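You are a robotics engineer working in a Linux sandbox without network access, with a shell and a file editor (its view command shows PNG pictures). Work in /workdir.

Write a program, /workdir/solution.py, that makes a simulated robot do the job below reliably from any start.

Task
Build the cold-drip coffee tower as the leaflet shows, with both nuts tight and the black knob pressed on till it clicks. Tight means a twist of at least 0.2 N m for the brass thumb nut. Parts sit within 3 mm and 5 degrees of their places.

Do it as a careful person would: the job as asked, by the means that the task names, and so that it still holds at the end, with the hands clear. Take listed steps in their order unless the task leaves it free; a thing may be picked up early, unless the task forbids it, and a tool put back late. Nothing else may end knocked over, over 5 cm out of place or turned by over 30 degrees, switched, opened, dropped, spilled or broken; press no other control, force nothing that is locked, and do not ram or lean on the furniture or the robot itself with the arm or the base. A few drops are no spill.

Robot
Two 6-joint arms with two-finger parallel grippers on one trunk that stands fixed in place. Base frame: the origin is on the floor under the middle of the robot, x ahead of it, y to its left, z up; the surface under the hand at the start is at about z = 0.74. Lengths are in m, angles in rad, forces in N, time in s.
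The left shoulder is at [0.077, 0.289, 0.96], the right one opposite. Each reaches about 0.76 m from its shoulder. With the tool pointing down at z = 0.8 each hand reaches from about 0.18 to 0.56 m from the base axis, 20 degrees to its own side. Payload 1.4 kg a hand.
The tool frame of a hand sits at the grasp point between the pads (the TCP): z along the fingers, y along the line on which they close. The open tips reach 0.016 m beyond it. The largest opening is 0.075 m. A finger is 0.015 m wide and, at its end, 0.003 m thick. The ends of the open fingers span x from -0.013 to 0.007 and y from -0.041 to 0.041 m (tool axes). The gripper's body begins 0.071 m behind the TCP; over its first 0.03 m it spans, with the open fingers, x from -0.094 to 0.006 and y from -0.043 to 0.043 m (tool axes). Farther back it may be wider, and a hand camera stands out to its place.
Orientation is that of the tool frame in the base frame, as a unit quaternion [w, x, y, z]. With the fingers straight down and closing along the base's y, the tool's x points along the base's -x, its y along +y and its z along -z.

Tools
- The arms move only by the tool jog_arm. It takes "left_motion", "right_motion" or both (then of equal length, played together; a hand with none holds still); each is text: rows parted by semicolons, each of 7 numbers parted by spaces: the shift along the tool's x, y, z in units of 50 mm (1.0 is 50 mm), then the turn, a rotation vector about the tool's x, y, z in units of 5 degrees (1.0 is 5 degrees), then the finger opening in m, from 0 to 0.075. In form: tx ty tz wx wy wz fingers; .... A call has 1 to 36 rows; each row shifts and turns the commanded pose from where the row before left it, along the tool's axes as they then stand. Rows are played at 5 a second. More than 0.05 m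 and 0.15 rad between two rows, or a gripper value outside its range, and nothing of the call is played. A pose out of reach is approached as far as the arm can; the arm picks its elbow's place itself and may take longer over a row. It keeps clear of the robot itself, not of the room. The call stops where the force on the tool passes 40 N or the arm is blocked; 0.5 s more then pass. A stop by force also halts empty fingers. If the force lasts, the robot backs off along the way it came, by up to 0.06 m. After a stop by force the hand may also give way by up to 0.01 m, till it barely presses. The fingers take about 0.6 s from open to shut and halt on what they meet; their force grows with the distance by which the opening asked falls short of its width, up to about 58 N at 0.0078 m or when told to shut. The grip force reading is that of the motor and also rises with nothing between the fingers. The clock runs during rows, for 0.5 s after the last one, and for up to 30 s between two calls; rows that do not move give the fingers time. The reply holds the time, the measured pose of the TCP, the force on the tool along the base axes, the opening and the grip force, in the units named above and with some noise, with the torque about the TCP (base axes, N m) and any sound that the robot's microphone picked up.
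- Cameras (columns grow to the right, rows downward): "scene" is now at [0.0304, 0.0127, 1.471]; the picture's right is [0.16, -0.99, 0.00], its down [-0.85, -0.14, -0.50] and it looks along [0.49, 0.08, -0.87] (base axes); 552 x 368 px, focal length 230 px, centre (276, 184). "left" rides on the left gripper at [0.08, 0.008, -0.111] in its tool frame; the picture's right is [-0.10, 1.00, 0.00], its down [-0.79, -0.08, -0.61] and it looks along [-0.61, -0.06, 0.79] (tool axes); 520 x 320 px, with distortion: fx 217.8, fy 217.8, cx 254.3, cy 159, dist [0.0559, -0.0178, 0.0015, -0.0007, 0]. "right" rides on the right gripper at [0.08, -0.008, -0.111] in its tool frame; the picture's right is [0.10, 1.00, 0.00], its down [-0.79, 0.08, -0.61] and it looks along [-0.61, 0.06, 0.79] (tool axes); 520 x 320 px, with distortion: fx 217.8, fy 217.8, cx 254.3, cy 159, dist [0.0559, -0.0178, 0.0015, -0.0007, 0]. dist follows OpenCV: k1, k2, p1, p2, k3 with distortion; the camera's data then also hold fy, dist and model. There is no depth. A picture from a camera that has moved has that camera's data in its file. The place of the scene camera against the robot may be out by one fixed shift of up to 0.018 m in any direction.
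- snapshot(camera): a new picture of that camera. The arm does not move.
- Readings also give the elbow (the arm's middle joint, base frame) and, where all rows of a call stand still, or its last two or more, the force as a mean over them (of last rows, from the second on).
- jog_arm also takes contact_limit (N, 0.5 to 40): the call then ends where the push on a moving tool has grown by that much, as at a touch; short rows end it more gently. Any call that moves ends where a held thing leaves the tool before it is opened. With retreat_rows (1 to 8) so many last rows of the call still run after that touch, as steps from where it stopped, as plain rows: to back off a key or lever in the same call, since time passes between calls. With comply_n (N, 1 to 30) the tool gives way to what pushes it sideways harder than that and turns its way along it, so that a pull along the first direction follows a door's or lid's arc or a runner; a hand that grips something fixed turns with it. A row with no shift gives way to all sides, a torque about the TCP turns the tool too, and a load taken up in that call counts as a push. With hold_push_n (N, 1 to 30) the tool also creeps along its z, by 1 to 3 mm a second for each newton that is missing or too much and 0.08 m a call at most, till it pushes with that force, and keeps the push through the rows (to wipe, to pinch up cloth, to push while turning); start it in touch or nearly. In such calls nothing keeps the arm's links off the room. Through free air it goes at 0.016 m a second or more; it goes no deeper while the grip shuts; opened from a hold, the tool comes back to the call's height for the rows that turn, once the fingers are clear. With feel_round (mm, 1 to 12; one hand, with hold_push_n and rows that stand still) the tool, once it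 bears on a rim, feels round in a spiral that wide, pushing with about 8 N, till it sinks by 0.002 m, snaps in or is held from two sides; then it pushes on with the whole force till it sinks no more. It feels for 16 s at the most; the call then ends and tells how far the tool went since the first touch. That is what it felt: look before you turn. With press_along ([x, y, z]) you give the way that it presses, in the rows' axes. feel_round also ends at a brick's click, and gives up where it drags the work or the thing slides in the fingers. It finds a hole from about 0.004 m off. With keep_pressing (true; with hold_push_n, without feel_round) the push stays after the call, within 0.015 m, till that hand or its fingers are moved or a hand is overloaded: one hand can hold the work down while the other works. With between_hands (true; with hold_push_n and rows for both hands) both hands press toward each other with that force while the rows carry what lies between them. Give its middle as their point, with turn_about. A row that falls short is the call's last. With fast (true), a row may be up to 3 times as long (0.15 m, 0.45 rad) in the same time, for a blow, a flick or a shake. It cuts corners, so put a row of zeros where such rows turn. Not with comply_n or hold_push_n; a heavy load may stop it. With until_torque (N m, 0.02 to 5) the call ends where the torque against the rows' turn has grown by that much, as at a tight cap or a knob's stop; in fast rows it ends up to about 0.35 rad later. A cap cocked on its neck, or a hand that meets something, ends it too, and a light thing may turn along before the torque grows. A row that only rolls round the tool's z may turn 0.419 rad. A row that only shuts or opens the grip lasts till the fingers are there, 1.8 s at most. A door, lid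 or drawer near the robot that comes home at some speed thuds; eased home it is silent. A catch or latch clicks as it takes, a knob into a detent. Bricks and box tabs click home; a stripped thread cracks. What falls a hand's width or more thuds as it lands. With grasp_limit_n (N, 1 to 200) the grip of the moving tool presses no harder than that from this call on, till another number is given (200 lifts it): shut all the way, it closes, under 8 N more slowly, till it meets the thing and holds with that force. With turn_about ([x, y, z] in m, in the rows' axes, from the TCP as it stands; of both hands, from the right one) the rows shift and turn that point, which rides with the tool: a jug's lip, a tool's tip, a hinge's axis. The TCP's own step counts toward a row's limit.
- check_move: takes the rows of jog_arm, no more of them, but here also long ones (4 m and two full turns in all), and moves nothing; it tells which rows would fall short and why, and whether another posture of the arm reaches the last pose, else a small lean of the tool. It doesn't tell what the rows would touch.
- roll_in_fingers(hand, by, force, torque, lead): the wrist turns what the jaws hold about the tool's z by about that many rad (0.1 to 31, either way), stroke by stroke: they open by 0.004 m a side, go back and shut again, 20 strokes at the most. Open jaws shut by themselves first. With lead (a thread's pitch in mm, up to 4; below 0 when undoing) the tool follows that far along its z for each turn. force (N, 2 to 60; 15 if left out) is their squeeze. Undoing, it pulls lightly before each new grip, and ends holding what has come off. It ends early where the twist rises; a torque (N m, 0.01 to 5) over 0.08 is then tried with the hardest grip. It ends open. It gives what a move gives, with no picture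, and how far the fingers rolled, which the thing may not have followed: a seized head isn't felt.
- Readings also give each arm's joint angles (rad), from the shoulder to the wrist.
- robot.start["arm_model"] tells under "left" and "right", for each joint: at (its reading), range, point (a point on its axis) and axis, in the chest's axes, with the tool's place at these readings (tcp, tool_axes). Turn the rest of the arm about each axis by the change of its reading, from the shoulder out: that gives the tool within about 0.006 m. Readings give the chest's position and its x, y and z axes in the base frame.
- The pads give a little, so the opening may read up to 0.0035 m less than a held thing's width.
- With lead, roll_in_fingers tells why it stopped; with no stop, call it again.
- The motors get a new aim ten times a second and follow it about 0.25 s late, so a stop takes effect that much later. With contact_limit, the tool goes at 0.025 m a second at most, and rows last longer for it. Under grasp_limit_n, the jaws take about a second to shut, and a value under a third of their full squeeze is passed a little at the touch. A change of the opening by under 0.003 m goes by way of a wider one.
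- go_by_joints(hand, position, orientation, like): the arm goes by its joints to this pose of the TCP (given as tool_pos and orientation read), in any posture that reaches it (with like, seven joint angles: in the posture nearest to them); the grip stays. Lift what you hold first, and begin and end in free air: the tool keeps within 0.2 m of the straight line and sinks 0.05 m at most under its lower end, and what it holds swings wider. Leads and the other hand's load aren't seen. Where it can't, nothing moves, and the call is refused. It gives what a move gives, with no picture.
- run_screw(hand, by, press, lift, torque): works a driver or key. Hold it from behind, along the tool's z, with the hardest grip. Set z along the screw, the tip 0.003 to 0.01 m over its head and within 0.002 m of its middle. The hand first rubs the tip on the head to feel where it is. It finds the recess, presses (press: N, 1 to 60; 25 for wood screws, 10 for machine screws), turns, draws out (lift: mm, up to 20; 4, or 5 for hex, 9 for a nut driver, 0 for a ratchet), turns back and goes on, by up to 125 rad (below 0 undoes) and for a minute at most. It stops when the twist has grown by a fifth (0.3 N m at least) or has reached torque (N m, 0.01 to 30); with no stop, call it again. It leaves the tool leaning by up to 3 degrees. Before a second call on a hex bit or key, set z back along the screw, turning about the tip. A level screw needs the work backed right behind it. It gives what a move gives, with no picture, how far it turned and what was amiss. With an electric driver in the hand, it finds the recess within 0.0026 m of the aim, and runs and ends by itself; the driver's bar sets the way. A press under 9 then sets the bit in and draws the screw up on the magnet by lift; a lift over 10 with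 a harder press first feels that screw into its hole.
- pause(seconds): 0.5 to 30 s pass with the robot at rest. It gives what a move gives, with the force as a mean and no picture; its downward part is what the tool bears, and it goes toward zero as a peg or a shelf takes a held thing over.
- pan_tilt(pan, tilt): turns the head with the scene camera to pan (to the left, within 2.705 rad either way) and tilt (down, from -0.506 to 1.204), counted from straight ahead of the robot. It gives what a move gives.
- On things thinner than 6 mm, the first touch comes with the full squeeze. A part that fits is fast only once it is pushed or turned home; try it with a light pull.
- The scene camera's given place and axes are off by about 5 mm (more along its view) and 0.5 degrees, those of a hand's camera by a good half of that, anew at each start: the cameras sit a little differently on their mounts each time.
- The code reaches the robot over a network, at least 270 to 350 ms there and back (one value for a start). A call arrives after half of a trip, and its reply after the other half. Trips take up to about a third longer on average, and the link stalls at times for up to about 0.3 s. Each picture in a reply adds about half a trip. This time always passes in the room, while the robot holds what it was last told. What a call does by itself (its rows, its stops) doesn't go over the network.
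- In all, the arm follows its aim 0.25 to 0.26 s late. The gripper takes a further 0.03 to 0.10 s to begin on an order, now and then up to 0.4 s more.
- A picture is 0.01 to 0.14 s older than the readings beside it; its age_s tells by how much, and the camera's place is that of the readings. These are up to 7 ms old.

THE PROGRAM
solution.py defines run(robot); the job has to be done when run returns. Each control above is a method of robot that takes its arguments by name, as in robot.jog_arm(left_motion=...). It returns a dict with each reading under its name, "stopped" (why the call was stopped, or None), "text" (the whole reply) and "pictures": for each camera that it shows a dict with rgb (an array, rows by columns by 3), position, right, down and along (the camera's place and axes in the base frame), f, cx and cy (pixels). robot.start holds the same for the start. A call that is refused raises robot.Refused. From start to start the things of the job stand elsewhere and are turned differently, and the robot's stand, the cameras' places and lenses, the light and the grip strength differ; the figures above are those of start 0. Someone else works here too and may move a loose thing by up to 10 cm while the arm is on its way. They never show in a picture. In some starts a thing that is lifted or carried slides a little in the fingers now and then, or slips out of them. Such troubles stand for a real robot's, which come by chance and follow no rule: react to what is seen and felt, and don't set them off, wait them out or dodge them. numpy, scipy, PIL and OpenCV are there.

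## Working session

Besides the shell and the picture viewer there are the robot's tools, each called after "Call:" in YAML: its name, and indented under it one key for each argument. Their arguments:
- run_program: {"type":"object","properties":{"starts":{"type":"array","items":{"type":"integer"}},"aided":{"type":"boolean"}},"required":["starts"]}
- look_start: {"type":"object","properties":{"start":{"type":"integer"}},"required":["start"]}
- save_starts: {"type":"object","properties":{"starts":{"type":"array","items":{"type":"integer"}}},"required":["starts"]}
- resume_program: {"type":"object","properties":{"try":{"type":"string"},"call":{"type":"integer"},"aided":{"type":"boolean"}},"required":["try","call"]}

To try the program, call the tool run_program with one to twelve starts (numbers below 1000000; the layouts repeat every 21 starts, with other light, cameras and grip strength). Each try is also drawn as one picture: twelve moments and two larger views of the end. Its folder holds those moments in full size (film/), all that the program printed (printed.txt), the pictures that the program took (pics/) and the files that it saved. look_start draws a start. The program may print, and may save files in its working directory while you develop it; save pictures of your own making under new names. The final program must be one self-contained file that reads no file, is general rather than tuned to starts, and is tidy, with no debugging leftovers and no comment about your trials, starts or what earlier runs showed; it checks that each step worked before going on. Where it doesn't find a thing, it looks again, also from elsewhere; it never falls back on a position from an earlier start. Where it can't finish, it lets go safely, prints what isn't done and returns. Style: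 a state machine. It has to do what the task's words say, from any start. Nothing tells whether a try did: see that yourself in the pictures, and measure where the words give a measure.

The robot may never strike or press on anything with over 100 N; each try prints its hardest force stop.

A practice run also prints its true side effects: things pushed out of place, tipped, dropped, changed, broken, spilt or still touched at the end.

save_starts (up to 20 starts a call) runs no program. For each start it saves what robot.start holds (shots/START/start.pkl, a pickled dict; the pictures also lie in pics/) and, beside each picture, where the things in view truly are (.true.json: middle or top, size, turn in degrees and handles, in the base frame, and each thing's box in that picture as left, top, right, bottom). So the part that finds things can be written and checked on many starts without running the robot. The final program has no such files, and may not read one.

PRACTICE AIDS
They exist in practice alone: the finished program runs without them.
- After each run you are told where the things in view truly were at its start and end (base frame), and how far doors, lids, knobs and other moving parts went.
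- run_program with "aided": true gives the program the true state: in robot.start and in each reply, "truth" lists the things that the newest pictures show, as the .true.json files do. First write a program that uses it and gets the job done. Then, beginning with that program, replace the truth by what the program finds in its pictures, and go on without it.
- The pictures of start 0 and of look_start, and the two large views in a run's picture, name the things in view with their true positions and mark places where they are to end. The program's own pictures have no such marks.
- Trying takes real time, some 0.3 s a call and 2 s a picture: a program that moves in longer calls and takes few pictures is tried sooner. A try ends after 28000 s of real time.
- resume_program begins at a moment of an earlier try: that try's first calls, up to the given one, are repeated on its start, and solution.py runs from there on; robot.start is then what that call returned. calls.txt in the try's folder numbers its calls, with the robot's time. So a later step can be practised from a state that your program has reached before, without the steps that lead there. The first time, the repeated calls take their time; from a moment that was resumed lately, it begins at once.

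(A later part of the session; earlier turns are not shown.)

```bash
cd /workdir; cat src/a_math.py src/b_shapes.py
```

```text
"""Builds the cold-drip coffee tower.

One Kalman filter holds the arms' calibration and the pose of every part; it is fed by fitting the parts'
outlines to the pictures. A planner picks hand and grasp for each part, and a state machine takes the parts
through grasp, carry, seat and check in the leaflet's order. Lengths are in m, except in the shape tables (mm).
"""
import os

os.environ.setdefault("OPENBLAS_NUM_THREADS", "1")

import cv2
import numpy as np
from scipy.spatial import ConvexHull
from scipy.spatial.transform import Rotation

cv2.setNumThreads(1)

MM = 1e-3
DEG = np.pi / 180
TABLE_Z = 0.74
UP = np.array([0.0, 0.0, 1.0])
SIDE = {"left": 1, "right": -1}
OTHER = {"left": "right", "right": "left"}


class Trouble(Exception):
    """A step did not work as meant."""


# ---------------------------------------------------------------- frames

def norm(v):
    return np.linalg.norm(v, axis=-1)


def unit(v):
    return v / np.maximum(norm(v), 1e-12)[..., None]


def rot(vector):
    return Rotation.from_rotvec(vector).as_matrix()


def rotvec(R):
    return Rotation.from_matrix(R).as_rotvec()


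def turn(axis, angle):
    """Rotation matrices about a coordinate axis (0, 1, 2) for one angle or many."""
    c, s = np.cos(angle), np.sin(angle)
    i, j = (axis + 1) % 3, (axis + 2) % 3
    R = np.zeros(np.shape(angle) + (3, 3))
    R[..., axis, axis] = 1
    R[..., i, i] = R[..., j, j] = c
    R[..., j, i], R[..., i, j] = s, -s
    return R


def wrap(angle, period=2 * np.pi):
    return (angle + period / 2) % period - period / 2


class Pose:
    """A rigid frame, or a stack of them."""

    def __init__(self, p=(0, 0, 0), R=np.eye(3)):
        self.p, self.R = np.array(p, float), np.array(R, float)

    def __matmul__(self, other):
        return Pose(self.p + (self.R @ other.p[..., None])[..., 0], self.R @ other.R)

    def __getitem__(self, i):
        return Pose(self.p[i], self.R[i])

    def inverse(self):
        Rt = np.swapaxes(self.R, -1, -2)
        return Pose(-(Rt @ self.p[..., None])[..., 0], Rt)

    def outward(self, X):
        return X @ np.swapaxes(self.R, -1, -2) + self.p[..., None, :]

    def inward(self, X):
        return (X - self.p) @ self.R

    def shifted(self, by):
        return Pose(self.p + by, self.R)

    @property
    def yaw(self):
        return np.arctan2(self.R[..., 1, 0], self.R[..., 0, 0])

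    @property
    def tilt(self):
        return np.arccos(np.clip(self.R[..., 2, 2], -1, 1))


def stack(poses):
    return Pose([pose.p for pose in poses], [pose.R for pose in poses])


def standing(x, y, yaw=0.0):
    return Pose((x, y, TABLE_Z), turn(2, yaw))


def aim(yaw, pitch):
    """Tool axes with a level closing line and the fingers leaning by pitch from straight down toward yaw."""
    return turn(2, yaw) @ turn(1, -np.asarray(pitch)) @ np.diag([-1.0, 1.0, -1.0])


# ---------------------------------------------------------------- kinematics

Q_LOW = np.array([-2.583, -1.536, 0.035, -1.536, 0.035, -2.059])
Q_HIGH = np.array([3.019, 2.059, 3.054, 1.536, 3.107, 2.059])
FLANGE = np.array([[0.0, 0, 1], [0, 1, 0], [-1, 0, 0]])
UPPER_ARM, FOREARM, FOREARM_BEND, WRIST = 0.264, np.hypot(0.245, 0.06), np.arctan2(0.06, 0.245), 0.074
TCP_AHEAD, TCP_ASIDE = 0.1663, 0.044


def shoulder(hand):
    return np.array([0.06, 0.3 * SIDE[hand], 0.96])


def chain(hand, q):
    """The tool's pose, and a point on each joint's axis with its direction."""
    q, s = np.asarray(q), SIDE[hand]
    R1 = turn(2, -s * q[..., 0])
    R2 = R1 @ turn(1, q[..., 1])
    R3 = R2 @ turn(1, q[..., 2] - np.pi / 2)
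    R4 = R3 @ turn(1, q[..., 3])
    R5 = R4 @ turn(2, s * (q[..., 4] - np.pi / 2))
    R6 = R5 @ turn(0, -s * q[..., 5])
    steps = [0 * R1[..., 0] + shoulder(hand), 0.02 * R1[..., 0], UPPER_ARM * R2[..., 2],
             R3 @ [0.245, 0, 0.06], WRIST * R4[..., 0], 0 * R1[..., 0]]
    points = np.cumsum(np.stack(steps, -2), -2)
    axes = np.stack([-s * R1[..., 2], R1[..., 1], R1[..., 1], R1[..., 1], s * R4[..., 2], -s * R5[..., 0]], -2)
    return Pose(points[..., 5, :] + R6 @ [TCP_AHEAD, 0, -TCP_ASIDE], R6 @ FLANGE), points, axes


def forward(hand, q):
    return chain(hand, q)[0]


def inverse(hand, tool):
    """Joint angles with the elbow up; NaN where the pose is out of reach."""
    s = SIDE[hand]
    w = tool.p - TCP_AHEAD * tool.R[..., 2] - TCP_ASIDE * tool.R[..., 0] - shoulder(hand)
    yaw = np.arctan2(w[..., 1], w[..., 0])
    M = turn(2, -yaw) @ tool.R @ FLANGE.T
    swing, dip = np.arcsin(np.clip(M[..., 1, 0], -1, 1)), np.arctan2(-M[..., 2, 0], M[..., 0, 0])
    roll = np.arctan2(-M[..., 1, 2], M[..., 1, 1])
    r, z = np.hypot(w[..., 0], w[..., 1]) - 0.02 - WRIST * np.cos(dip), w[..., 2] + WRIST * np.sin(dip)
    span = np.hypot(r, z)
    cosine = (UPPER_ARM ** 2 + span ** 2 - FOREARM ** 2) / (2 * UPPER_ARM * span)
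    lean = np.arctan2(r, z) - np.arccos(np.where(abs(cosine) <= 1, cosine, np.nan))
    fore = np.arctan2(UPPER_ARM * np.cos(lean) - z, r - UPPER_ARM * np.sin(lean)) + FOREARM_BEND
    return np.stack([-s * yaw, lean, fore - lean + np.pi / 2, dip - fore, np.pi / 2 + s * swing, -s * roll], -1)


def joint_room(q):
    """How far the joints are from their stops, and the elbow from stretched; negative when out of reach."""
    room = np.minimum(q - Q_LOW, Q_HIGH - q).min(-1)
    room = np.minimum(room, q[..., 2] - FOREARM_BEND - 0.25)
    return np.where(np.isnan(room), -1.0, room)


def jacobian(hand, q, point):
    """Shift of a point that rides with the tool, and the tool's turn, for each joint."""
    _, points, axes = chain(hand, q)
    return np.vstack([np.cross(axes, point - points).T, axes.T])


def gravity_torque(hand, q):
    tool, points, axes = chain(hand, q)
    centres = np.concatenate([(points[..., 1:4, :] + points[..., 2:5, :]) / 2, points[..., 4:5, :],
                              tool.outward(np.array([[-0.04, 0, -0.1]]))], -2)
    weights = 9.81 * np.array([1.3, 1.0, 0.45, 0.4, 0.7]) * (np.arange(1, 6) >= np.arange(6)[:, None])
    moments = np.cross(weights @ centres - weights.sum(1)[:, None] * points, -UP)
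    return (moments * axes).sum(-1)


# ---------------------------------------------------------------- shapes
# A piece tells its outline from a viewpoint (edges), what it covers (hides) and how far points are from it.

NO_EDGES = (np.zeros((0, 3)),) * 3


def line_samples(a, b, step):
    count = int(np.clip(norm(b - a) / step, 1, 40))
    return a + (np.arange(count)[:, None] + 0.5) / count * (b - a)


class Turned:
    """A solid of revolution from rows (r, z, mark), anticlockwise in the r-z plane.

    Mark 1 is a crease that shows, 0 shows in outline only, -1 is not used for fitting.
    """

    def __init__(self, rows, at=(0, 0), solid=True):
        rows = np.array(rows, float)
        self.at, self.v, self.mark, self.solid = np.array([*at, 0.0]) * MM, rows[:, :2] * MM, rows[:, 2], solid
        run = np.diff(self.v, axis=0)
        self.normal = unit(np.c_[run[:, 1], -run[:, 0]])
        self.low, self.high, self.radius = self.v[:, 1].min(), self.v[:, 1].max(), self.v[:, 0].max()
        self.centre = self.at + UP * (self.low + self.high) / 2
        self.bound = np.hypot(self.radius, (self.high - self.low) / 2)
        self.field = None

    def edges(self, eye, step):
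        """Points on the outline with their tangents and outward normals."""
        e = eye - self.at
        rings = np.nonzero((self.mark >= 0) & (self.v[:, 0] > 0))[0]
        counts = np.clip(2 * np.pi * self.v[rings, 0] / step, 8, 72).astype(int)
        j = np.repeat(rings, counts)
        angle = np.concatenate([np.arange(n) * 2 * np.pi / n for n in counts]) + j
        u = np.c_[np.cos(angle), np.sin(angle), 0 * angle]
        r, z = self.v[j].T
        sight = np.c_[u @ e - r, e[2] - z]
        before, after = self.normal[np.maximum(j - 1, 0)], self.normal[np.minimum(j, len(self.normal) - 1)]
        first, second = (sight * before).sum(1) > 0, (sight * after).sum(1) > 0
        keep = np.where(self.mark[j] > 0, first | second, first ^ second)
        mean = unit(before + after)
        out = [((u * r[:, None] + UP * z[:, None])[keep], np.cross(UP, u)[keep],
                (u * mean[:, :1] + UP * mean[:, 1:])[keep])]
        for k in np.nonzero((self.normal[:, 0] > 0.2) & (self.mark[:-1] >= 0) & (self.mark[1:] >= 0))[0]:
            (r0, z0), (r1, z1), (nr, nz) = self.v[k], self.v[k + 1], self.normal[k]
            cosine = (r0 - nz * (e[2] - z0) / nr) / max(np.hypot(e[0], e[1]), 1e-6)
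            for sign in (1, -1) if abs(cosine) < 1 else ():
                angle = np.arctan2(e[1], e[0]) + sign * np.arccos(cosine)
                u = np.array([np.cos(angle), np.sin(angle), 0])
                a, b = u * r0 + UP * z0, u * r1 + UP * z1
                X = line_samples(a, b, step)
                out.append((X, 0 * X + unit(b - a), 0 * X + u * nr + UP * nz))
        X, tangent, normal = (np.concatenate(column) for column in zip(*out))
        return X + self.at, tangent, normal

    def hides(self, X, eye):
        P, D = (X - self.at)[:, None, :], (eye - X)[:, None, :]
        r0, z0 = self.v[:-1].T
        dr, dz = np.diff(self.v, axis=0).T
        rise = np.where(abs(D[..., 2]) < 1e-7, 1e-7, D[..., 2])
        t0, t1 = (z0 - P[..., 2]) / rise, np.where(abs(dz) < 1e-6, 1e-6, dz) / rise
        ax, ay, bx, by = P[..., 0] + t0 * D[..., 0], P[..., 1] + t0 * D[..., 1], t1 * D[..., 0], t1 * D[..., 1]
        a, b, c = bx * bx + by * by - dr * dr, ax * bx + ay * by - r0 * dr, ax * ax + ay * ay - r0 * r0
        square = b * b - a * c
        root, a = np.sqrt(np.maximum(square, 0)), np.where(abs(a) < 1e-18, 1e-18, a)
        hit = np.zeros(square.shape, bool)
        for s in ((root - b) / a, (-root - b) / a):
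            t = t0 + s * t1
            hit |= (square > 0) & (s >= 0) & (s <= 1) & (t > 0) & (t < 1)
        return hit.any(1)

    def distance(self, X):
        cell, rim = 0.5 * MM, 0.004
        if self.field is None:
            outline = np.vstack([self.v, self.v[:1]]) if self.v[0, 0] > 0 else np.vstack([self.v, self.v[::-1] * [-1, 1]])
            outline = outline.astype(np.float32) / cell
            self.field = cell * np.array([[-cv2.pointPolygonTest(outline, (r, z), True)
                                           for z in np.arange(self.low - rim, self.high + rim + cell, cell) / cell]
                                          for r in np.arange(0, self.radius + rim + cell, cell) / cell])
        r, z = np.hypot(X[..., 0] - self.at[0], X[..., 1] - self.at[1]), X[..., 2]
        rc, zc = np.minimum(r, self.radius + rim), np.clip(z, self.low - rim, self.high + rim)
        near = self.field[(rc / cell + 0.5).astype(int), ((zc - self.low + rim) / cell + 0.5).astype(int)]
        return np.maximum(near, np.where((r > rc) | (z != zc), np.hypot(
            np.maximum(r - self.radius, 0), np.maximum(np.maximum(z - self.high, self.low - z), 0)), -1))

    def skin(self, step):
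        out = []
        for a, b in zip(self.v[:-1], self.v[1:]):
            for r, z in [a, *line_samples(a, b, step)]:
                angle = np.linspace(0, 2 * np.pi, int(2 * np.pi * r / step) + 3, endpoint=False)
                out.append(np.c_[r * np.cos(angle), r * np.sin(angle), 0 * angle + z])
        return np.vstack(out) + self.at


class Block:
    """The convex hull of some corners; lines lists the pairs of corners whose edge is fitted."""

    solid = True

    def __init__(self, corners, lines=(), holes=()):
        self.v, self.lines, self.holes = np.array(corners, float) * MM, lines, np.array(holes, float) * MM
        self.hull = ConvexHull(self.v)
        self.planes = self.hull.equations[np.unique(self.hull.equations.round(6), axis=0, return_index=True)[1]]
        self.centre = (self.v.min(0) + self.v.max(0)) / 2
        self.bound = norm(self.v - self.centre).max()
        self.touching = abs(self.v @ self.planes[:, :3].T + self.planes[:, 3]) < 1e-6

    def edges(self, eye, step):
        out = [NO_EDGES]
        facing = self.planes @ [*eye, 1] > 0
        for i, j in self.lines:
            faces = self.touching[i] & self.touching[j]
            if (facing & faces).any():
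                X = line_samples(self.v[i], self.v[j], step)
                out.append((X, 0 * X + unit(self.v[j] - self.v[i]), 0 * X + unit(self.planes[faces, :3].sum(0))))
        return tuple(np.concatenate(column) for column in zip(*out))

    def hides(self, X, eye):
        a, b = X @ self.planes[:, :3].T + self.planes[:, 3], self.planes @ [*eye, 1]
        t = a / np.where(abs(a - b) < 1e-12, 1e-12, a - b)
        enter, leave = np.where((a > 0) & (b <= 0), t, 0).max(1), np.where((a <= 0) & (b > 0), t, 1).min(1)
        return ~((a > 0) & (b > 0)).any(1) & (enter < leave)

    def distance(self, X):
        gap = (X @ self.planes[:, :3].T + self.planes[:, 3]).max(-1)
        for x, r in self.holes:
            gap = np.maximum(gap, r - np.hypot(X[..., 0] - x, X[..., 1]))
        return gap

    def skin(self, step):
        """Points on the surface, closest together along the edges."""
        out = [self.v]
        for i, j in zip(*np.nonzero(np.triu(self.touching.astype(int) @ self.touching.T >= 2, 1))):
            out.append(line_samples(self.v[i], self.v[j], step / 2))
        for a, b, c in self.v[self.hull.simplices]:
            n = int(max(norm(b - a), norm(c - a), norm(c - b)) / step) + 1
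            s, t = np.nonzero(np.add.outer(np.arange(n), np.arange(n)) < n)
            out.append(a + np.outer(s + 0.3, b - a) / n + np.outer(t + 0.3, c - a) / n)
        X = np.vstack(out)
        edge_count = len(X) - sum(len(face) for face in out[-len(self.hull.simplices):])
        thinned = np.unique(np.round(X[edge_count:] / step), axis=0, return_index=True)[1]
        return np.vstack([X[:edge_count], X[edge_count:][thinned]])


class Wires:
    """Straight edges that are fitted and cover nothing."""

    solid = False

    def __init__(self, ends):
        self.v = np.array(ends, float).reshape(-1, 2, 3) * MM

    def edges(self, eye, step):
        runs = [(line_samples(a, b, step), unit(b - a)) for a, b in self.v]
        X = np.vstack([run for run, _ in runs])
        return X, np.vstack([0 * run + along for run, along in runs]), 0 * X


class Limb:
    """A capsule between two points, in m."""

    solid = True

    def __init__(self, a, b, radius):
        self.a, self.run, self.radius = a, b - a, radius
        self.centre, self.bound = (a + b) / 2, norm(b - a) / 2 + radius

    def edges(self, eye, step):
        return NO_EDGES

    def hides(self, X, eye):
        ray = (eye - X)[:, None, :]
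        beads = line_samples(self.a, self.a + self.run, self.radius / 2)[None] - X[:, None, :]
        t = np.clip((beads * ray).sum(2) / (ray * ray).sum(2), 0, 1)
        return (norm(beads - t[..., None] * ray) < self.radius).any(1)

    def distance(self, X):
        t = np.clip((X - self.a) @ self.run / (self.run @ self.run), 0, 1)
        return norm(X - self.a - t[..., None] * self.run) - self.radius


def slab(length, width, low, high, at=(0, 0), fitted="top foot corners", holes=()):
    corners = [(at[0] + x * length / 2, at[1] + y * width / 2, z)
               for z in (low, high) for x, y in ((-1, -1), (1, -1), (1, 1), (-1, 1))]
    lines = {"foot": [(i, (i + 1) % 4) for i in range(4)], "top": [(i + 4, (i + 1) % 4 + 4) for i in range(4)],
             "corners": [(i, i + 4) for i in range(4)]}
    return Block(corners, [line for name in fitted.split() for line in lines[name]], holes)


def bore(radius, low, high, at=(0, 0)):
    return Turned([(radius + 1, high, -1), (radius, high, 1), (radius, low, -1)], at, solid=False)


def hoop(radius, height, wire):
    angles = np.arange(9) * np.pi / 4 - np.pi / 2
    return Turned([(radius + wire * np.cos(a), height + wire * np.sin(a), 0 if 0 < i < 8 else -1)
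                   for i, a in enumerate(angles)])
```

```bash
cd /workdir; cat src/c_parts.py src/d_view.py
```

```text
# ---------------------------------------------------------------- the parts and the robot's own body

ROD_X, ROD_TOP, BASE_TOP = 60, 234, 18
PEGS = [(-24, -24), (24, -24), (-24, 24), (24, 24)]
SOCKET, SOCKET_TOP, RACK_TOP = (60.7, 0), 38, 8

SHAPES = {
    "base": [slab(160, 92, 4, BASE_TOP, fitted="top corners"), slab(164, 96, 0, 4, fitted="foot"), hoop(33, 19.5, 1.6),
             *[Turned([(0, 18, -1), (3.8, 18, 0), (3.8, 231, 0), (2.5, ROD_TOP, 0), (0, ROD_TOP, -1)], (x, 0))
               for x in (-ROD_X, ROD_X)]],
    "cork": [Turned([(0, 0, -1), (30, 0, 0), (30, 9.5, 1), (0, 10, -1)])],
    "carafe": [Turned([(0, 0, -1), (29, 0.5, 1), (29, 57.5, 1), (26.5, 57.5, 0), (26.5, 4, -1), (0, 4, -1)])],
    "funnel": [Turned([(8, 0, -1), (24, 0, -1), (24, 6, -1), (28.7, 6, 1), (29, 14.5, 1), (25, 15, -1), (7.7, 3.3, 1),
                       (8, 0, -1)])],
    "pillar": [Turned([(4.6, 0, -1), (8.8, 0, 1), (8.8, 89.5, 1), (4.6, 89.8, 1), (4.6, 0, -1)])],
    "shelf": [slab(152, 58, 0, 9.8, holes=[(0, 19.2), (-ROD_X, 4.5), (ROD_X, 4.5)]), bore(19.2, 0, 9.8),
              bore(4.5, 0, 9.8, (-ROD_X, 0)), bore(4.5, 0, 9.8, (ROD_X, 0))],
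    "collar": [Turned([(16, 0, -1), (18.5, 0, -1), (18.5, 8, -1), (24.8, 8, 1), (24.8, 15.5, 1), (16.6, 15.8, 1),
                       (16, 0, -1)])],
    "amber": [Turned([(0, 0, -1), (12, 0, 1), (12, 16, -1), (26, 17, 1), (26, 65.5, 1), (23.7, 65.5, 0),
                      (23.7, 20, -1), (0, 20, -1)])],
    "filter": [Turned([(0, 0, -1), (21.4, 0, 0), (21.4, 5, 1), (3, 5, -1), (3, 31, -1), (5.5, 31, 0), (6, 42.5, 1),
                       (0, 43, -1)])],
    "dish": [Turned([(8, 0, -1), (21, 0, -1), (21, 5, -1), (25.7, 5, 1), (26, 13.5, 1), (22, 14, -1), (8.7, 2.7, 1),
                     (8, 0, -1)])],
    "flask": [Turned([(0, 0, -1), (12, 0, 1), (12, 16, -1), (29, 17, 1), (29, 77.5, 1), (26.8, 77.5, 0),
                      (26.8, 20, -1), (0, 20, -1)])],
    "lid": [Turned([(6, 0, -1), (24, 0, -1), (24, 6, -1), (29, 6, 0), (29, 11.8, 1), (6.2, 12.1, 1), (6, 0, -1)])],
    "nut": [Turned([(4, 0, -1), (13, 1.5, 0), (13, 12.3, 1), (3.9, 12.5, 1), (4, 0, -1)])],
    "knob": [Turned([(0, 0, -1), (8.4, 0, 1), (9.5, 6.3, 0), (11.7, 13.2, 0), (11.6, 22.8, 0), (8.6, 26.8, 0),
                     (4, 27.8, 0), (0, 28, -1)])],
    "needle": [Turned([(0, -25, -1), (2.5, -25, -1), (2.5, 0, -1), (7, 0, 0), (7, 4.5, 1), (2.9, 4.5, 0), (2.9, 54.5, 0),
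                       (5.6, 54.5, 0), (5.6, 66, 1), (3, 66, 0), (3, 78, 0), (1.8, 80, 0), (0, 80, -1)])],
    "rack": [slab(114.5, 84, 0, RACK_TOP, (16.2, 0)),
             Turned([(0, RACK_TOP, -1), (8.5, RACK_TOP, 0), (8.5, SOCKET_TOP, 0), (0, SOCKET_TOP, -1)], SOCKET)],
    "leaflet": [Block([(x, y, z) for x in (-200, 200) for y, z in ((0, 0), (0, 2), (170, 245), (170, 0))],
                      [(1, 5), (1, 2), (5, 6), (2, 6)])],
}


def finger_section(z, far, near, thickness):
    return [(x, y, z) for x in (far, near) for y in (0, thickness)]


def mirrored(corners, side):
    return np.array(corners, float) * [1, side, 1]


FINGER_SECTIONS = [finger_section(16, -4, 7.5, 2.5), finger_section(0, -18, 8, 4), finger_section(-16, -28, 8.3, 6.5),
                   finger_section(-53, -60, 8.5, 22.5), finger_section(-72, -88, 8.5, 23.5)]
SLIDER = [(x, y, z) for x in (-2, 10) for y in (-35, 23.5) for z in (-66, -78)]
FINGER_WIRES = {
    "plain": [(-39.2, 0, -32.7), (-18.2, 0, -1.4), (-13.2, 0, 4.6), (-6.7, 0, 12.1), (8.5, 21.7, -53.3),
              (8.4, 7.3, -18.8), (8.1, 5.0, -9.6), (8.0, 2.5, 5.5), (7.1, 22.0, -64.7), (-4.4, 19.1, -66.7)],
    "slider": [(-33.7, 0, -27.6), (-17.8, 0, 0.4), (-14.0, 0, 4.9), (-7.5, 0, 12.4), (8.3, 22.5, -53.9),
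               (8.4, 7.7, -19.0), (8.1, 5.5, -9.8), (8.0, 2.8, 5.2), (6.6, 23.0, -55.5), (6.0, 23.5, -67.4),
               (9.7, -28.9, -66.4), (9.9, -12.9, -66.6), (8.3, -34.7, -75.3), (5.1, -35.0, -71.1)],
}
PALM = Block([(x, y, z) for x in (-94, 7) for y in (-43, 43) for z in (-71, -101)])
MOTOR = Limb(np.array([-0.044, 0, -0.125]), np.array([-0.044, 0, -0.175]), 0.042)
PLATE = Block([(x, y, z) for x in (-100, 150) for y in (-380, 380) for z in (885, 915)])


def finger_pieces(side, slider):
    blocks = [a + b for a, b in zip(FINGER_SECTIONS, FINGER_SECTIONS[1:])] + [SLIDER] * slider
    wires = mirrored(FINGER_WIRES["slider" if slider else "plain"], side)
    return [Block(mirrored(corners, side)) for corners in blocks] + [Wires(wires)]


def hand_pieces(hand):
    lens = np.array([0.08, 0.008 * SIDE[hand], -0.111])
    back = lens + [0.007, 0, -0.009]
    return [PALM, MOTOR, Limb(back - [0, 0.001, 0], back + [0, 0.001, 0], 0.024),
            Limb(back, np.array([0, 0, -0.12]), 0.01)]


def arm_limbs(points):
    """Capsules around the upper arm, the forearm and the wrist, from the points on the joints' axes."""
    return [(points[..., 1, :], points[..., 2, :], 0.05), (points[..., 2, :], points[..., 3, :], 0.055),
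            (points[..., 3, :], points[..., 4, :], 0.045)]


# ---------------------------------------------------------------- pictures

EDGE_BINS = 8


class View:
    """One picture with its lens, its gradients, and the camera's pose as best known."""

    def __init__(self, camera, picture):
        self.camera, self.rgb = camera, picture["rgb"]
        self.focal, self.centre = picture["f"], np.array([picture["cx"], picture["cy"]]) - 0.5
        self.dist = np.array(picture.get("dist", np.zeros(5)))
        axes = np.array([picture["right"], picture["down"], picture["along"]]).T
        self.given = self.pose = Pose(picture["position"], Rotation.from_matrix(axes).as_matrix())
        self.height, self.width = self.rgb.shape[:2]
        image = self.rgb.astype(np.float32) @ np.float32([[0.4, 0.6, 0.3], [0.6, -0.6, 0.3], [0.2, 0, -0.6]])
        image = cv2.GaussianBlur(image, (0, 0), 0.6)
        self.gx, self.gy = cv2.Scharr(image, -1, 1, 0, scale=1 / 32), cv2.Scharr(image, -1, 0, 1, scale=1 / 32)
        self.faint = 1.2 + 2 * np.percentile(norm(self.gx[::3, ::3]), 35)
        self.maps = {}
        self.occluders = []

    def project(self, X):
        Y = self.pose.inward(X)
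        depth = np.maximum(Y[..., 2], 1e-3)
        x, y = Y[..., 0] / depth, Y[..., 1] / depth
        r2 = np.minimum(x * x + y * y, 3)
        k1, k2, p1, p2, _ = self.dist
        s = 1 + k1 * r2 + k2 * r2 * r2
        return np.stack([x * s + 2 * p1 * x * y + p2 * (r2 + 2 * x * x),
                         y * s + 2 * p2 * x * y + p1 * (r2 + 2 * y * y)], -1) * self.focal + self.centre

    def pixel_jacobian(self, X):
        Y = self.pose.inward(X)
        J = np.zeros((len(X), 2, 3))
        J[:, 0, 0] = J[:, 1, 1] = self.focal / Y[:, 2]
        J[:, :, 2] = -self.focal * Y[:, :2] / Y[:, 2:] ** 2
        return J @ self.pose.R.T

    def shows(self, X, rim=3):
        uv = self.project(X)
        return ((uv > rim) & (uv < [self.width - 1 - rim, self.height - 1 - rim])).all(-1) & (
            self.pose.inward(X)[..., 2] > 0.025)

    def normals(self, X, tangent):
        along = unit(self.project(X + tangent * 1e-4) - self.project(X))
        return np.stack([-along[..., 1], along[..., 0]], -1)

    def pixels(self, uv):
        """Row and column of the nearest pixel inside the picture."""
        return (np.clip(uv[..., 1] + 0.5, 0, self.height - 1).astype(np.intp),
                np.clip(uv[..., 0] + 0.5, 0, self.width - 1).astype(np.intp))

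    def nearest_edge(self, uv, normal, reach):
        """Offset along each normal to the likeliest edge within about reach pixels, and how clear that edge is."""
        steps = np.arange(-int(5 * reach) - 3, int(5 * reach) + 4) * 0.5
        line = uv[:, None] + steps[:, None] * normal[:, None]
        aside = np.c_[-normal[:, 1], normal[:, 0]][:, None]
        spots = np.vstack([line - aside, line, line + aside]).astype(np.float32)
        gx, gy = (cv2.remap(g, spots, None, cv2.INTER_CUBIC, borderMode=cv2.BORDER_REPLICATE)
                  .reshape(3, len(uv), -1, 3).mean(0) for g in (self.gx, self.gy))
        nx, ny = normal[:, 0, None, None], normal[:, 1, None, None]
        across, along = norm(gx * nx + gy * ny), norm(gy * nx - gx * ny)
        middle = across[:, 2:-2]
        peak = (middle >= across[:, 1:-3]) & (middle > across[:, 3:-1]) & (along[:, 2:-2] < 0.5 * middle + 0.5)
        clear = middle ** 2 / (middle ** 2 + self.faint ** 2)
        score = peak * clear * middle ** 0.3 * np.exp(-0.5 * (steps[2:-2] / reach) ** 2)
        i, j = np.arange(len(uv)), score.argmax(1)
        a, b, c = across[i, j + 1], across[i, j + 2], across[i, j + 3]
        found = score[i, j] > 0
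        offset = steps[j + 2] + 0.25 * (a - c) / np.minimum(a - 2 * b + c, -1e-6)
        return np.where(found, offset, 0), np.where(found, clear[i, j], 0)

    def edge_map(self, blur):
        """For each edge direction, about 1 on an edge and below 0 amid clutter."""
        if not self.maps:
            xx, yy, xy = (np.einsum("ijk,ijk->ij", a, b) for a, b in ((self.gx, self.gx), (self.gy, self.gy),
                                                                      (self.gx, self.gy)))
            power = np.sqrt((xx - yy) ** 2 + 4 * xy ** 2)
            angle, size = np.arctan2(2 * xy, xx - yy) / 2, np.sqrt(power)
            dx, dy = (np.int16(16 * size * f(angle)) for f in (np.cos, np.sin))
            rows, columns = np.nonzero(cv2.Canny(dx, dy, 8 * self.faint, 8 * self.faint, L2gradient=True))
            clear = power[rows, columns] / (power[rows, columns] + 2 * self.faint ** 2)
            off = wrap(angle[rows, columns] - np.arange(EDGE_BINS)[:, None] * np.pi / EDGE_BINS, np.pi)
            self.maps[0] = np.zeros((EDGE_BINS, self.height, self.width), np.float32)
            self.maps[0][:, rows, columns] = clear * np.exp(-0.5 * (off / 0.3) ** 2)
        if blur not in self.maps:
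            near = [np.minimum(cv2.GaussianBlur(layer, (0, 0), blur) * 2.5 * blur, 1) for layer in self.maps[0]]
            self.maps[blur] = np.array([layer - cv2.blur(layer, (int(6 * blur) + 9,) * 2) for layer in near])
        return self.maps[blur]

    def edge_support(self, uv, normal, blur):
        bins = np.round(np.arctan2(normal[..., 1], normal[..., 0]) / np.pi * EDGE_BINS).astype(int) % EDGE_BINS
        return self.edge_map(blur)[(bins, *self.pixels(uv))]

    def hidden(self, X, skip=()):
        """Which points lie behind the occluders, a list of (owner, piece, pose)."""
        eye = self.pose.p
        out = np.zeros(len(X), bool)
        sight, far = unit(X - eye), norm(X - eye)
        for owner, piece, pose in self.occluders:
            if owner in skip:
                continue
            centre = pose.p + pose.R @ piece.centre - eye
            ahead = sight @ centre
            near = ~out & (centre @ centre - ahead ** 2 < piece.bound ** 2) & (abs(ahead - far / 2) < far / 2 + piece.bound)
            if near.any():
                out[near] = piece.hides(pose.inward(X[near]), pose.inward(eye))
        return out

    def outline(self, pieces, pose, spacing=3.0):
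        """The pieces' outline in their own frame, with points about spacing pixels apart."""
        eye = pose.inward(self.pose.p)
        step = spacing * max(norm(eye), 0.08) / self.focal
        return tuple(np.concatenate(column) for column in zip(*(piece.edges(eye, step) for piece in pieces)))
```

```bash
cd /workdir; cat src/e_world.py; cat dev/build.py dev/data.py dev/viz.py dev/xlib.py dev/t1.py
```

```text
# ---------------------------------------------------------------- the estimate of robot and parts

ORIGIN = np.array([0.4, 0.1, 0.85])
Q_MIDDLE = np.array([0.3, 0.2, 1.9, 0.7, 1.57, 0.0])
LOCAL_ERROR = 1.0e-3
ARM_SPREAD = np.concatenate([
    [0.035] * 6,                                # zero of each joint
    [0.005] * 6,                                # sag for each N m of load
    [0.006] * 6,                                # scale of each joint
    [0.002, 0.001, 0.001, 0.001, 0.002, 0.002],  # play
    [LOCAL_ERROR] * 6,                          # what is left, alike in nearby postures
    [0.004] * 3, [0.008, 0.008, 0.001],         # the arm's foot
    [0.0025] * 3, [0.004] * 3])                 # the camera's mount
ARM_SIZE = len(ARM_SPREAD)
LOCAL, FOOT, MOUNT = slice(24, 30), slice(30, 36), slice(36, 42)
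SCENE_SPREAD = [0.012] * 3 + [0.008] * 3
BODY_SLOTS = 24


def spread(flat, height, tilt, yaw):
    return np.array([flat, flat, height, tilt, tilt, yaw])


def twist_map(R, point):
    """Turns a shift and a turn about point, both along the axes R, into a twist about ORIGIN."""
    return np.block([[R, np.cross(point - ORIGIN, R.T).T], [np.zeros((3, 3)), R]])


class Body:
    """A part with its pose in the frame of its parent: the room (None), another body or a hand."""

    def __init__(self, kind, pieces, slot=None, parent=None, pose=Pose()):
        self.kind, self.pieces, self.slot, self.parent, self.pose = kind, pieces, slot, parent, pose
        self.known, self.built, self.misses = slot is None, False, 0
        self.fit = None


class Joints:
    """One arm's newest readings."""

    def __init__(self, hand):
        self.q, self.play, self.opening, self.mount = None, np.zeros(6), 0.075, None
        self.fingers = [Body("finger", finger_pieces(side, side == SIDE[hand]), parent=hand) for side in (1, -1)]
        self.palm = Body("palm", hand_pieces(hand), parent=hand)

    def set_opening(self, opening):
        self.opening = opening
        for side, finger in zip((1, -1), self.fingers):
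            finger.pose = Pose((0, side * opening / 2, 0))


class Sighting:
    """The visible outline of one body in one view."""

    def __init__(self, world, view, body):
        self.body, self.view = body, view
        pose = world.pose(body)
        X, tangent, normal = view.outline(body.pieces, pose)
        placed = pose.outward(X + 3e-4 * normal)
        keep = view.shows(placed)
        keep[keep] = ~view.hidden(placed[keep], world.seen_through(body, view))
        self.X, self.tangent = X[keep], tangent[keep]
        self.share = keep.mean() if len(keep) else 0
        self.fit = 0.0

    def place(self, world):
        pose = world.pose(self.body)
        X = pose.outward(self.X)
        self.uv, self.normal = self.view.project(X), self.view.normals(X, self.tangent @ pose.R.T)
        J = self.view.pixel_jacobian(X)
        self.motion = np.concatenate([J, np.cross((X - ORIGIN)[:, None], J)], 2)
        self.relative = world.twist(self.body) - world.camera_twist(self.view)

    def measure(self, reach):
        """Information on the twist between body and camera, less what a slightly wrong shape could explain."""
        offset, clear = self.view.nearest_edge(self.uv, self.normal, reach)
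        self.fit = float(np.mean(np.minimum(1.5 * clear, 1) * np.exp(-0.5 * (offset / 0.8) ** 2)))
        weight = clear / (1 + (offset / (0.6 * reach)) ** 2) ** 2 / 0.5 ** 2
        rows = np.einsum("ni,nij->nj", self.normal, self.motion)
        outward = np.sign(((self.uv - self.uv.mean(0)) * self.normal).sum(1))
        rows = np.c_[rows, 0.12 * self.normal, 0.2 * outward, 0.12 * MM * rows[:, :3]]
        A, b = rows.T @ (rows * weight[:, None]), rows.T @ (weight * offset)
        gain = A[:6, 6:] @ np.linalg.inv(A[6:, 6:] + np.eye(6))
        return A[:6, :6] - gain @ A[6:, :6], b[:6] - gain @ b[6:]


class World:
    """An iterated Kalman filter over both arms' errors, the cameras' mounts and the poses of the parts."""

    def __init__(self, start):
        self.rng = np.random.default_rng(0)
        self.offset = {"left": 0, "right": ARM_SIZE, "scene": 2 * ARM_SIZE}
        self.x = np.zeros(2 * ARM_SIZE + 6)
        self.P = np.diag(np.r_[ARM_SPREAD, ARM_SPREAD, SCENE_SPREAD, np.full(6 * BODY_SLOTS, 1e-6)] ** 2)
        self.bodies = []
        self.arms = {hand: Joints(hand) for hand in SIDE}
        self.read(start)
        for hand, arm in self.arms.items():
            arm.mount = forward(hand, arm.q).inverse() @ View(hand, start["pictures"][hand]).given

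    # -- readings

    def read(self, reply):
        for hand, arm in self.arms.items():
            q = np.delete(reply[hand + "_joint angles"], 2)
            tool = forward(hand, q)
            J = jacobian(hand, q, tool.p)[:3]
            miss = np.array(reply[hand + "_tool_pos"]) - tool.p
            self.move_joints(hand, q + J.T @ np.linalg.solve(J @ J.T + 0.01 * np.eye(3), miss))
            arm.set_opening(reply[hand + "_opening"])

    def move_joints(self, hand, q):
        arm = self.arms[hand]
        step = 0 * q if arm.q is None else q - arm.q
        arm.q, arm.play = q, np.clip(arm.play + step / 0.003, -1, 1)
        way = norm(step)
        self.fade(hand, np.exp(-way / 0.4 - min(way, 0.01) * 5))

    def fade(self, hand, keep):
        """Lets the arm's local error forget its past."""
        i = np.arange(ARM_SIZE)[LOCAL] + self.offset[hand]
        self.x[i] *= keep
        self.P[i] *= keep
        self.P[:, i] *= keep
        self.P[i, i] += (1 - keep ** 2) * LOCAL_ERROR ** 2

    # -- poses

    def errors(self, hand):
        return self.x[self.offset[hand]:self.offset[hand] + ARM_SIZE]

    def joint_terms(self, hand, q):
        return np.stack([1 + 0 * q, gravity_torque(hand, q), q - Q_MIDDLE, self.arms[hand].play + 0 * q, 1 + 0 * q], -2)

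    def joint_error(self, hand, q):
        return (self.joint_terms(hand, q) * self.errors(hand)[:30].reshape(5, 6)).sum(-2)

    def foot(self, hand):
        shift, R = self.errors(hand)[FOOT][:3], rot(self.errors(hand)[FOOT][3:])
        return Pose(shoulder(hand) + shift - R @ shoulder(hand), R)

    def tool(self, hand, q=None):
        """Where the tool truly is at these readings."""
        q = self.arms[hand].q if q is None else q
        return self.foot(hand) @ forward(hand, q + self.joint_error(hand, q))

    def readings_for(self, hand, tool):
        """The joint readings at which the tool is truly at this pose."""
        true = inverse(hand, self.foot(hand).inverse() @ tool)
        return true - self.joint_error(hand, true - self.errors(hand)[:6])

    def pose(self, frame):
        if frame is None:
            return Pose()
        return self.tool(frame) if isinstance(frame, str) else self.pose(frame.parent) @ frame.pose

    def twist(self, frame):
        """How the frame moves with each entry of the state."""
        if frame is None:
            return np.zeros((6, len(self.P)))
        if isinstance(frame, str):
            T, q, at = self.twist(None), self.arms[frame].q, self.offset[frame]
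            T[:, at:at + 30] = np.hstack([jacobian(frame, q + self.joint_error(frame, q), ORIGIN) * term
                                          for term in self.joint_terms(frame, q)])
            T[:, at + 30:at + 36] = twist_map(np.eye(3), shoulder(frame))
            return T
        T = self.twist(frame.parent)
        if frame.slot is not None:
            T[:, frame.slot:frame.slot + 6] = twist_map(self.pose(frame.parent).R, self.pose(frame).p)
        return T

    def camera_pose(self, camera, given=None):
        if camera == "scene":
            return Pose(given.p + self.x[-6:-3], rot(self.x[-3:]) @ given.R)
        return self.tool(camera) @ self.mount(camera)

    def mount(self, hand):
        error, nominal = self.errors(hand)[MOUNT], self.arms[hand].mount
        return Pose(nominal.p + error[:3], rot(error[3:]) @ nominal.R)

    def camera_twist(self, view):
        scene = view.camera == "scene"
        T, at = self.twist(None if scene else view.camera), self.offset[view.camera] + (0 if scene else MOUNT.start)
        T[:, at:at + 6] = twist_map(np.eye(3) if scene else self.tool(view.camera).R, view.pose.p)
        return T

    def doubt(self, body, other, point):
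        """Standard deviations along the room's axes of a point on one frame against another frame."""
        rows = np.c_[np.eye(3), np.cross(np.eye(3), point - ORIGIN).T] @ (self.twist(body) - self.twist(other))
        return np.sqrt(np.diag(rows @ self.P @ rows.T))

    # -- parts

    def add(self, kind):
        self.bodies.append(Body(kind, SHAPES[kind], len(self.x) + 6 * len(self.bodies)))
        return self.bodies[-1]

    def put(self, body, parent, pose, sigma):
        """Forgets where the body was and starts it anew."""
        body.parent, body.pose, body.known, body.misses = parent, pose, True, 0
        i = slice(body.slot, body.slot + 6)
        self.P[i] = self.P[:, i] = 0
        self.P[i, i] = np.diag(np.square(sigma))

    def of_kind(self, kind):
        return [body for body in self.bodies if body.kind == kind]

    def present(self):
        return [body for body in self.bodies
                if body.known and (not isinstance(body.parent, Body) or body.parent.known)]

    def seen_through(self, body, view):
        """The bodies that do not cover this one."""
        if body.kind == "finger":
            return [*self.arms[view.camera].fingers, self.arms[view.camera].palm]
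        return [other for other in self.bodies if (body.kind, other.kind) in (("filter", "amber"), ("needle", "flask"))]

    def robot_pieces(self, hand):
        arm = self.arms[hand]
        points = self.foot(hand).outward(chain(hand, arm.q + self.joint_error(hand, arm.q))[1])
        out = [(hand, Limb(*limb), Pose()) for limb in arm_limbs(points)]
        return out + self.pieces(arm.fingers + [arm.palm])

    def pieces(self, bodies):
        poses = [self.pose(body) for body in bodies]
        return [(body, piece, pose) for body, pose in zip(bodies, poses) for piece in body.pieces if piece.solid]

    def stage(self, view):
        """Gives the view its camera's pose and all that can cover something in it."""
        view.pose = self.camera_pose(view.camera, view.given)
        view.occluders = [(None, PLATE, Pose())] + self.pieces(self.present())
        for hand in SIDE:
            pieces = self.robot_pieces(hand)
            view.occluders += pieces[3:-3] if hand == view.camera else pieces

    # -- fitting a picture

    def nudge(self, step, view):
        self.x += step[:len(self.x)]
        for body in self.bodies:
            own = step[body.slot:body.slot + 6]
            body.pose = Pose(body.pose.p + own[:3], rot(own[3:]) @ body.pose.R)
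        view.pose = self.camera_pose(view.camera, view.given)

    def sightings(self, view):
        self.stage(view)
        bodies = self.present() + self.bare_fingers(view.camera)
        found = [Sighting(self, view, body) for body in bodies if self.in_front(view, body)]
        return [sighting for sighting in found if len(sighting.X) >= 10]

    def bare_fingers(self, camera):
        """The fingers show where the camera sits on the hand, when they are well open and empty."""
        bare = camera in SIDE and self.arms[camera].opening > 0.06 and all(b.parent != camera for b in self.bodies)
        return self.arms[camera].fingers if bare else []

    def in_front(self, view, body):
        x, y, z = view.pose.inward(self.pose(body).p)
        room = 0.25 if body.kind in ("base", "leaflet") else 0.12
        return z > -room / 2 and abs(x) < 1.3 * z + 1.5 * room and abs(y) < 0.9 * z + 1.5 * room

    def search(self, view, sightings, root):
        """Tries many states along the directions that blur these outlines most.

        root is a square root of the covariance. Returns the best step, and root without those directions.
        """
        for sighting in sightings:
            sighting.place(self)
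        count = sum(len(sighting.X) for sighting in sightings)
        every = count // 350 + 1
        motion = np.vstack([s.motion[::every].reshape(-1, 6) @ (s.relative @ root) for s in sightings])
        _, size, ways = np.linalg.svd(motion, full_matrices=False)
        size = size / np.sqrt(len(motion) / 2)
        if size[0] < 0.9:
            return np.zeros(len(root)), root
        ways = ways[:min(7, (size > 0.5).sum())]
        size, motion = size[:len(ways)], (motion @ ways.T).astype(np.float32)
        uv, normal = (np.vstack([getattr(s, name)[::every] for s in sightings]) for name in ("uv", "normal"))
        best, width = np.zeros((1, len(ways))), np.ones(len(ways))
        for blur in (4.0, 2.0, 2.0, 1.0, 1.0)[0 if size[0] > 6 else 1 if size[0] > 2 else 3:]:
            tries = best[self.rng.integers(len(best), size=900)] + self.rng.normal(size=(900, len(ways))) * width
            tries = np.vstack([best, tries])
            moved = uv.astype(np.float32) + (tries.astype(np.float32) @ motion.T).reshape(len(tries), -1, 2)
            score = 60 * view.edge_support(moved, normal, blur).mean(1) - 0.5 * (tries ** 2).sum(1)
            best, width = tries[np.argsort(-score)[:12]], np.minimum(0.6 * width, 0.9 * blur / size)
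        return root @ ways.T @ best[0], root - root @ ways.T @ ways

    def see(self, view):
        """Corrects the state by one picture, and notes on each body in sight how well its outline fits."""
        if view.camera in SIDE:
            q = inverse(view.camera, view.given @ self.arms[view.camera].mount.inverse())
            self.move_joints(view.camera, q)
        total, root = np.zeros(len(self.P)), np.linalg.cholesky(self.P + 1e-13 * np.eye(len(self.P)))
        sightings = self.sightings(view)
        groups = [[s for s in sightings if s.body.kind == "finger"],
                  [s for s in sightings if s.body.kind != "finger" and s.body.parent not in SIDE]]
        for group in groups + [[s] for s in sorted(sightings, key=lambda s: -len(s.X)) if len(s.X) >= 20]:
            if group:
                step, root = self.search(view, group, root)
                self.nudge(step, view)
                total += step
        if total.any():
            sightings = self.sightings(view)
        used = sightings
        for reach, least in ((1.6, 0), (1.2, 0), (1.0, 0.3), (1.0, 0.4)):
            A, b = np.zeros_like(self.P), np.zeros(len(self.P))
            for sighting in sightings:
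                sighting.place(self)
                information, pull = sighting.measure(reach)
                if sighting.fit >= least:
                    A += sighting.relative.T @ information @ sighting.relative
                    b += sighting.relative.T @ pull
            posterior = np.linalg.solve(np.eye(len(A)) + self.P @ A, self.P)
            step = posterior @ (b + A @ total) - total
            self.nudge(step, view)
            total += step
        self.P = (posterior + posterior.T) / 2
        self.stage(view)
        return {sighting.body: sighting for sighting in sightings}
import glob,sys
def source(upto='z'):
    return ''.join(open(f).read() for f in sorted(glob.glob('/workdir/src/[a-z]_*.py')) if f.split('/')[-1][0]<=upto)
def lib(upto='z'):
    open('/workdir/dev/S.py','w').write(source(upto))
if __name__=='__main__':
    lib()
    if len(sys.argv)>1:
        open('/workdir/solution.py','w').write(source()+''.join(open(f).read() for f in sys.argv[1:] if f!='-'))
import pickle,glob
def survey(s): return pickle.load(open(glob.glob(f'/workdir/runs/00[78]_start{s+21}/rec.pkl')[0],'rb'))
def run(n,s='*'): return pickle.load(open(glob.glob(f'/workdir/runs/{n:03d}_start{s}/rec.pkl')[0],'rb'))
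NAMES={'tower base':'base','cork mat':'cork','glass carafe':'carafe','white funnel lid':'funnel','wooden pillar':'pillar','tower shelf':'shelf','black collar':'collar','amber grounds cylinder':'amber','ceramic filter disc':'filter','steel drip dish':'dish','blue water flask':'flask'}
def truth(s): return [(NAMES[t['name']],t['centre'][0],t['centre'][1],t['yaw']) for t in survey(s)[0][2]['truth']]
from S import *
import data,time,pickle
np.set_printoptions(precision=2,suppress=True,linewidth=200)
def draw(w,v,res=None,k=2,gam=.75,occ=False):
    im=cv2.resize(v.rgb[:,:,::-1],None,fx=k,fy=k,interpolation=cv2.INTER_CUBIC);im=(255*(im/255.)**gam).astype(np.uint8)
    if res is None: res={s.body:s for s in w.sightings(v)}
    if occ:
        for o,pc,pose in v.occluders:
            if isinstance(pc,Limb):
                for X in pose.outward(np.array([pc.a,pc.a+pc.run])):
                    z=v.pose.inward(X)[2]
                    if z>.03: cv2.circle(im,tuple(int(x*k) for x in v.project(X)),int(k*v.focal*pc.radius/z),(0,255,0),1)
            elif o is None or (isinstance(o,Body) and o.slot is None):
                X=pose.outward(pc.skin(.01));X=X[v.shows(X)]
                for p in v.project(X): cv2.circle(im,(int((p[0]+.5)*k),int((p[1]+.5)*k)),0,(0,255,255),-1)
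    for b,s in res.items():
        for p in v.project(w.pose(b).outward(s.X)): cv2.circle(im,(int((p[0]+.5)*k),int((p[1]+.5)*k)),1 if k>3 else 0,(0,0,255) if s.fit>=.4 or s.fit==0 else (255,0,255),-1)
    return im if v.camera=='scene' else im[::-1,::-1].copy()
def zoom(v,pieces,pose,size=390,pad=8,dots=True):
    X,t,n=v.outline(pieces,pose,2.5);P=pose.outward(X+3e-4*n);keep=v.shows(P);keep[keep]=~v.hidden(P[keep]);uv=v.project(pose.outward(X[keep]))
    if not len(uv): return np.zeros((size,size,3),np.uint8)
    c=(uv.min(0)+uv.max(0))/2;h=np.ptp(uv,axis=0).max()/2+pad;s=size/2/h*(1 if v.camera=='scene' else -1)
    M=np.array([[s,0,size/2-s*c[0]],[0,s,size/2-s*c[1]]])
    im=cv2.warpAffine(v.rgb[:,:,::-1],M,(size,size),flags=cv2.INTER_CUBIC);im=(255*(im/255.)**.7).astype(np.uint8)
    if dots:
      for p in uv@M[:,:2].T+M[:,2]: cv2.circle(im,(int(round(p[0])),int(round(p[1]))),1,(0,0,255),-1)
    return im
def sheet(ims,cols,out='/workdir/tmp/a.png'):
    h=max(i.shape[0] for i in ims);w=max(i.shape[1] for i in ims)
    ims=[cv2.copyMakeBorder(i,0,h-i.shape[0],0,w-i.shape[1],0) for i in ims]
    while len(ims)%cols: ims.append(ims[0]*0)
    cv2.imwrite(out,np.vstack([np.hstack(ims[i:i+cols]) for i in range(0,len(ims),cols)]))
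def topview(v,z,x0,x1,y0,y1,res,frame=Pose()):
    gx,gy=np.meshgrid(np.arange(x1,x0,-res),np.arange(y1,y0,-res),indexing='ij')
    X=frame.outward(np.stack([gx,gy,0*gx+z],-1).reshape(-1,3));uv=v.project(X).reshape(*gx.shape,2).astype(np.float32)
    return cv2.remap(v.rgb[:,:,::-1].copy(),uv,None,cv2.INTER_CUBIC)
def truth_world(rec,s):
    w=World(rec[0][2]);T=data.truth(s)
    P=np.array([t[1:3] for t in T if t[0]=='pillar']);yaw=[t[3] for t in T if t[0]=='pillar'][0]*DEG
    rack=w.add('rack');w.put(rack,None,standing(*P.mean(0),yaw),spread(3e-4,1e-4,1e-3,.01))
    for x,y in PEGS: w.put(w.add('pillar'),rack,Pose((x*MM,y*MM,RACK_TOP*MM)),spread(3e-4,1e-4,3e-3,1e-3))
    w.put(w.add('needle'),rack,Pose(np.r_[SOCKET,SOCKET_TOP]*MM),spread(3e-4,1e-4,5e-3,1e-3))
    for k,x,y,yaw in T:
        if k!='pillar': w.put(w.add(k),None,standing(x,y,yaw*DEG),spread(3e-4,1e-4,1e-3,.01))
    return w
def replay(w,rec,each):
    for i,(n,kw,r) in enumerate(rec[1:]):
        if 'left_tool_pos' in r: w.read(r)
        if n=='snapshot':
            v=View(kw['camera'],r['pictures'][kw['camera']]);each(v)
import pickle, time
class Log:
    def __init__(s,robot):
        s.r=robot; s.rec=[('start',{},robot.start)]; s.last=robot.start; s.start=robot.start; s.Refused=robot.Refused
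    def __getattr__(s,name):
        f=getattr(s.r,name)
        def g(**kw):
            r=f(**kw); s.rec.append((name,kw,r))
            if 'left_tool_pos' in r: s.last=r
            return r
        return g
    def save(s): pickle.dump(s.rec,open('rec.pkl','wb'))
def meas(r,h): return np.array(r[h+'_tool_pos']),q2R(r[h+'_orientation'])
def rv(R): return Rot.from_matrix(R).as_rotvec()
class Mover:
    def __init__(s,robot):
        s.r=robot; s.cmd={h:list(meas(robot.start,h)) for h in SG}; s.op={h:0.075 for h in SG}
    def rows(s,h,p,R,op,step,astep=0.12):
        p0,R0=s.cmd[h]; p=np.array(p,float); w=rv(R0.T@R)
        n=int(max(1,np.ceil(np.linalg.norm(p-p0)/step),np.ceil(np.linalg.norm(w)/astep)))
        rows=[];Rc=R0
        for i in range(n):
            t=Rc.T@(p-p0)/n/0.05
            rows.append(' '.join('%.5f'%x for x in [*t,*(np.degrees(w/n)/5),op])); Rc=Rc@Rot.from_rotvec(w/n).as_matrix()
            if margin(h,p0+(p-p0)*(i+1)/n,Rc)<0.02: raise RuntimeError('unreachable %s %s'%(h,p0+(p-p0)*(i+1)/n))
        s.cmd[h]=[p,R]
        return rows
    def move(s,h,p,R,op=None,step=0.03,astep=0.12,hold=0,**kw):
        if op is not None: s.op[h]=op
        rows=s.rows(h,p,R,s.op[h],step,astep)+['0 0 0 0 0 0 %.4f'%s.op[h]]*hold
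        r=s.r.jog_arm(**{h+'_motion':';'.join(rows)},**kw)
        pm,Rm=meas(r,h)
        print(h,'cmd',np.round(p,4),'err',((pm-p)*1e3).round(1),np.degrees(rv(R.T@Rm)).round(2),'F',r[h+'_wrist_force'],'op',r[h+'_opening'],r[h+'_grasp_force'],r['stopped'],r['time'],[l for l in r['text'].split('\n') if not l.startswith(('left_','right_','time','chest','head','left joints','right joints'))])
        return r
from viz import *
import sys
s=int(sys.argv[1]);rec=data.survey(s);w=truth_world(rec,s);ims=[]
def each(v):
    t=time.time();res=w.see(v);print(v.camera,'%.2f'%(time.time()-t),'faint %.1f'%v.faint,' '.join('%s %.1f'%(b.kind[:4],x.fit) for b,x in res.items()));ims.append(draw(w,v,res,1,occ=v.camera=='scene'))
    global last
    if v.camera=='scene': last=draw(w,v,res,2,occ=True)
replay(w,rec,each)
sheet(ims,3);cv2.imwrite('../tmp/b.png',last)
for h in SIDE: print((w.errors(h)*1e3).reshape(7,6))
print(w.x[-6:]*1e3)
```

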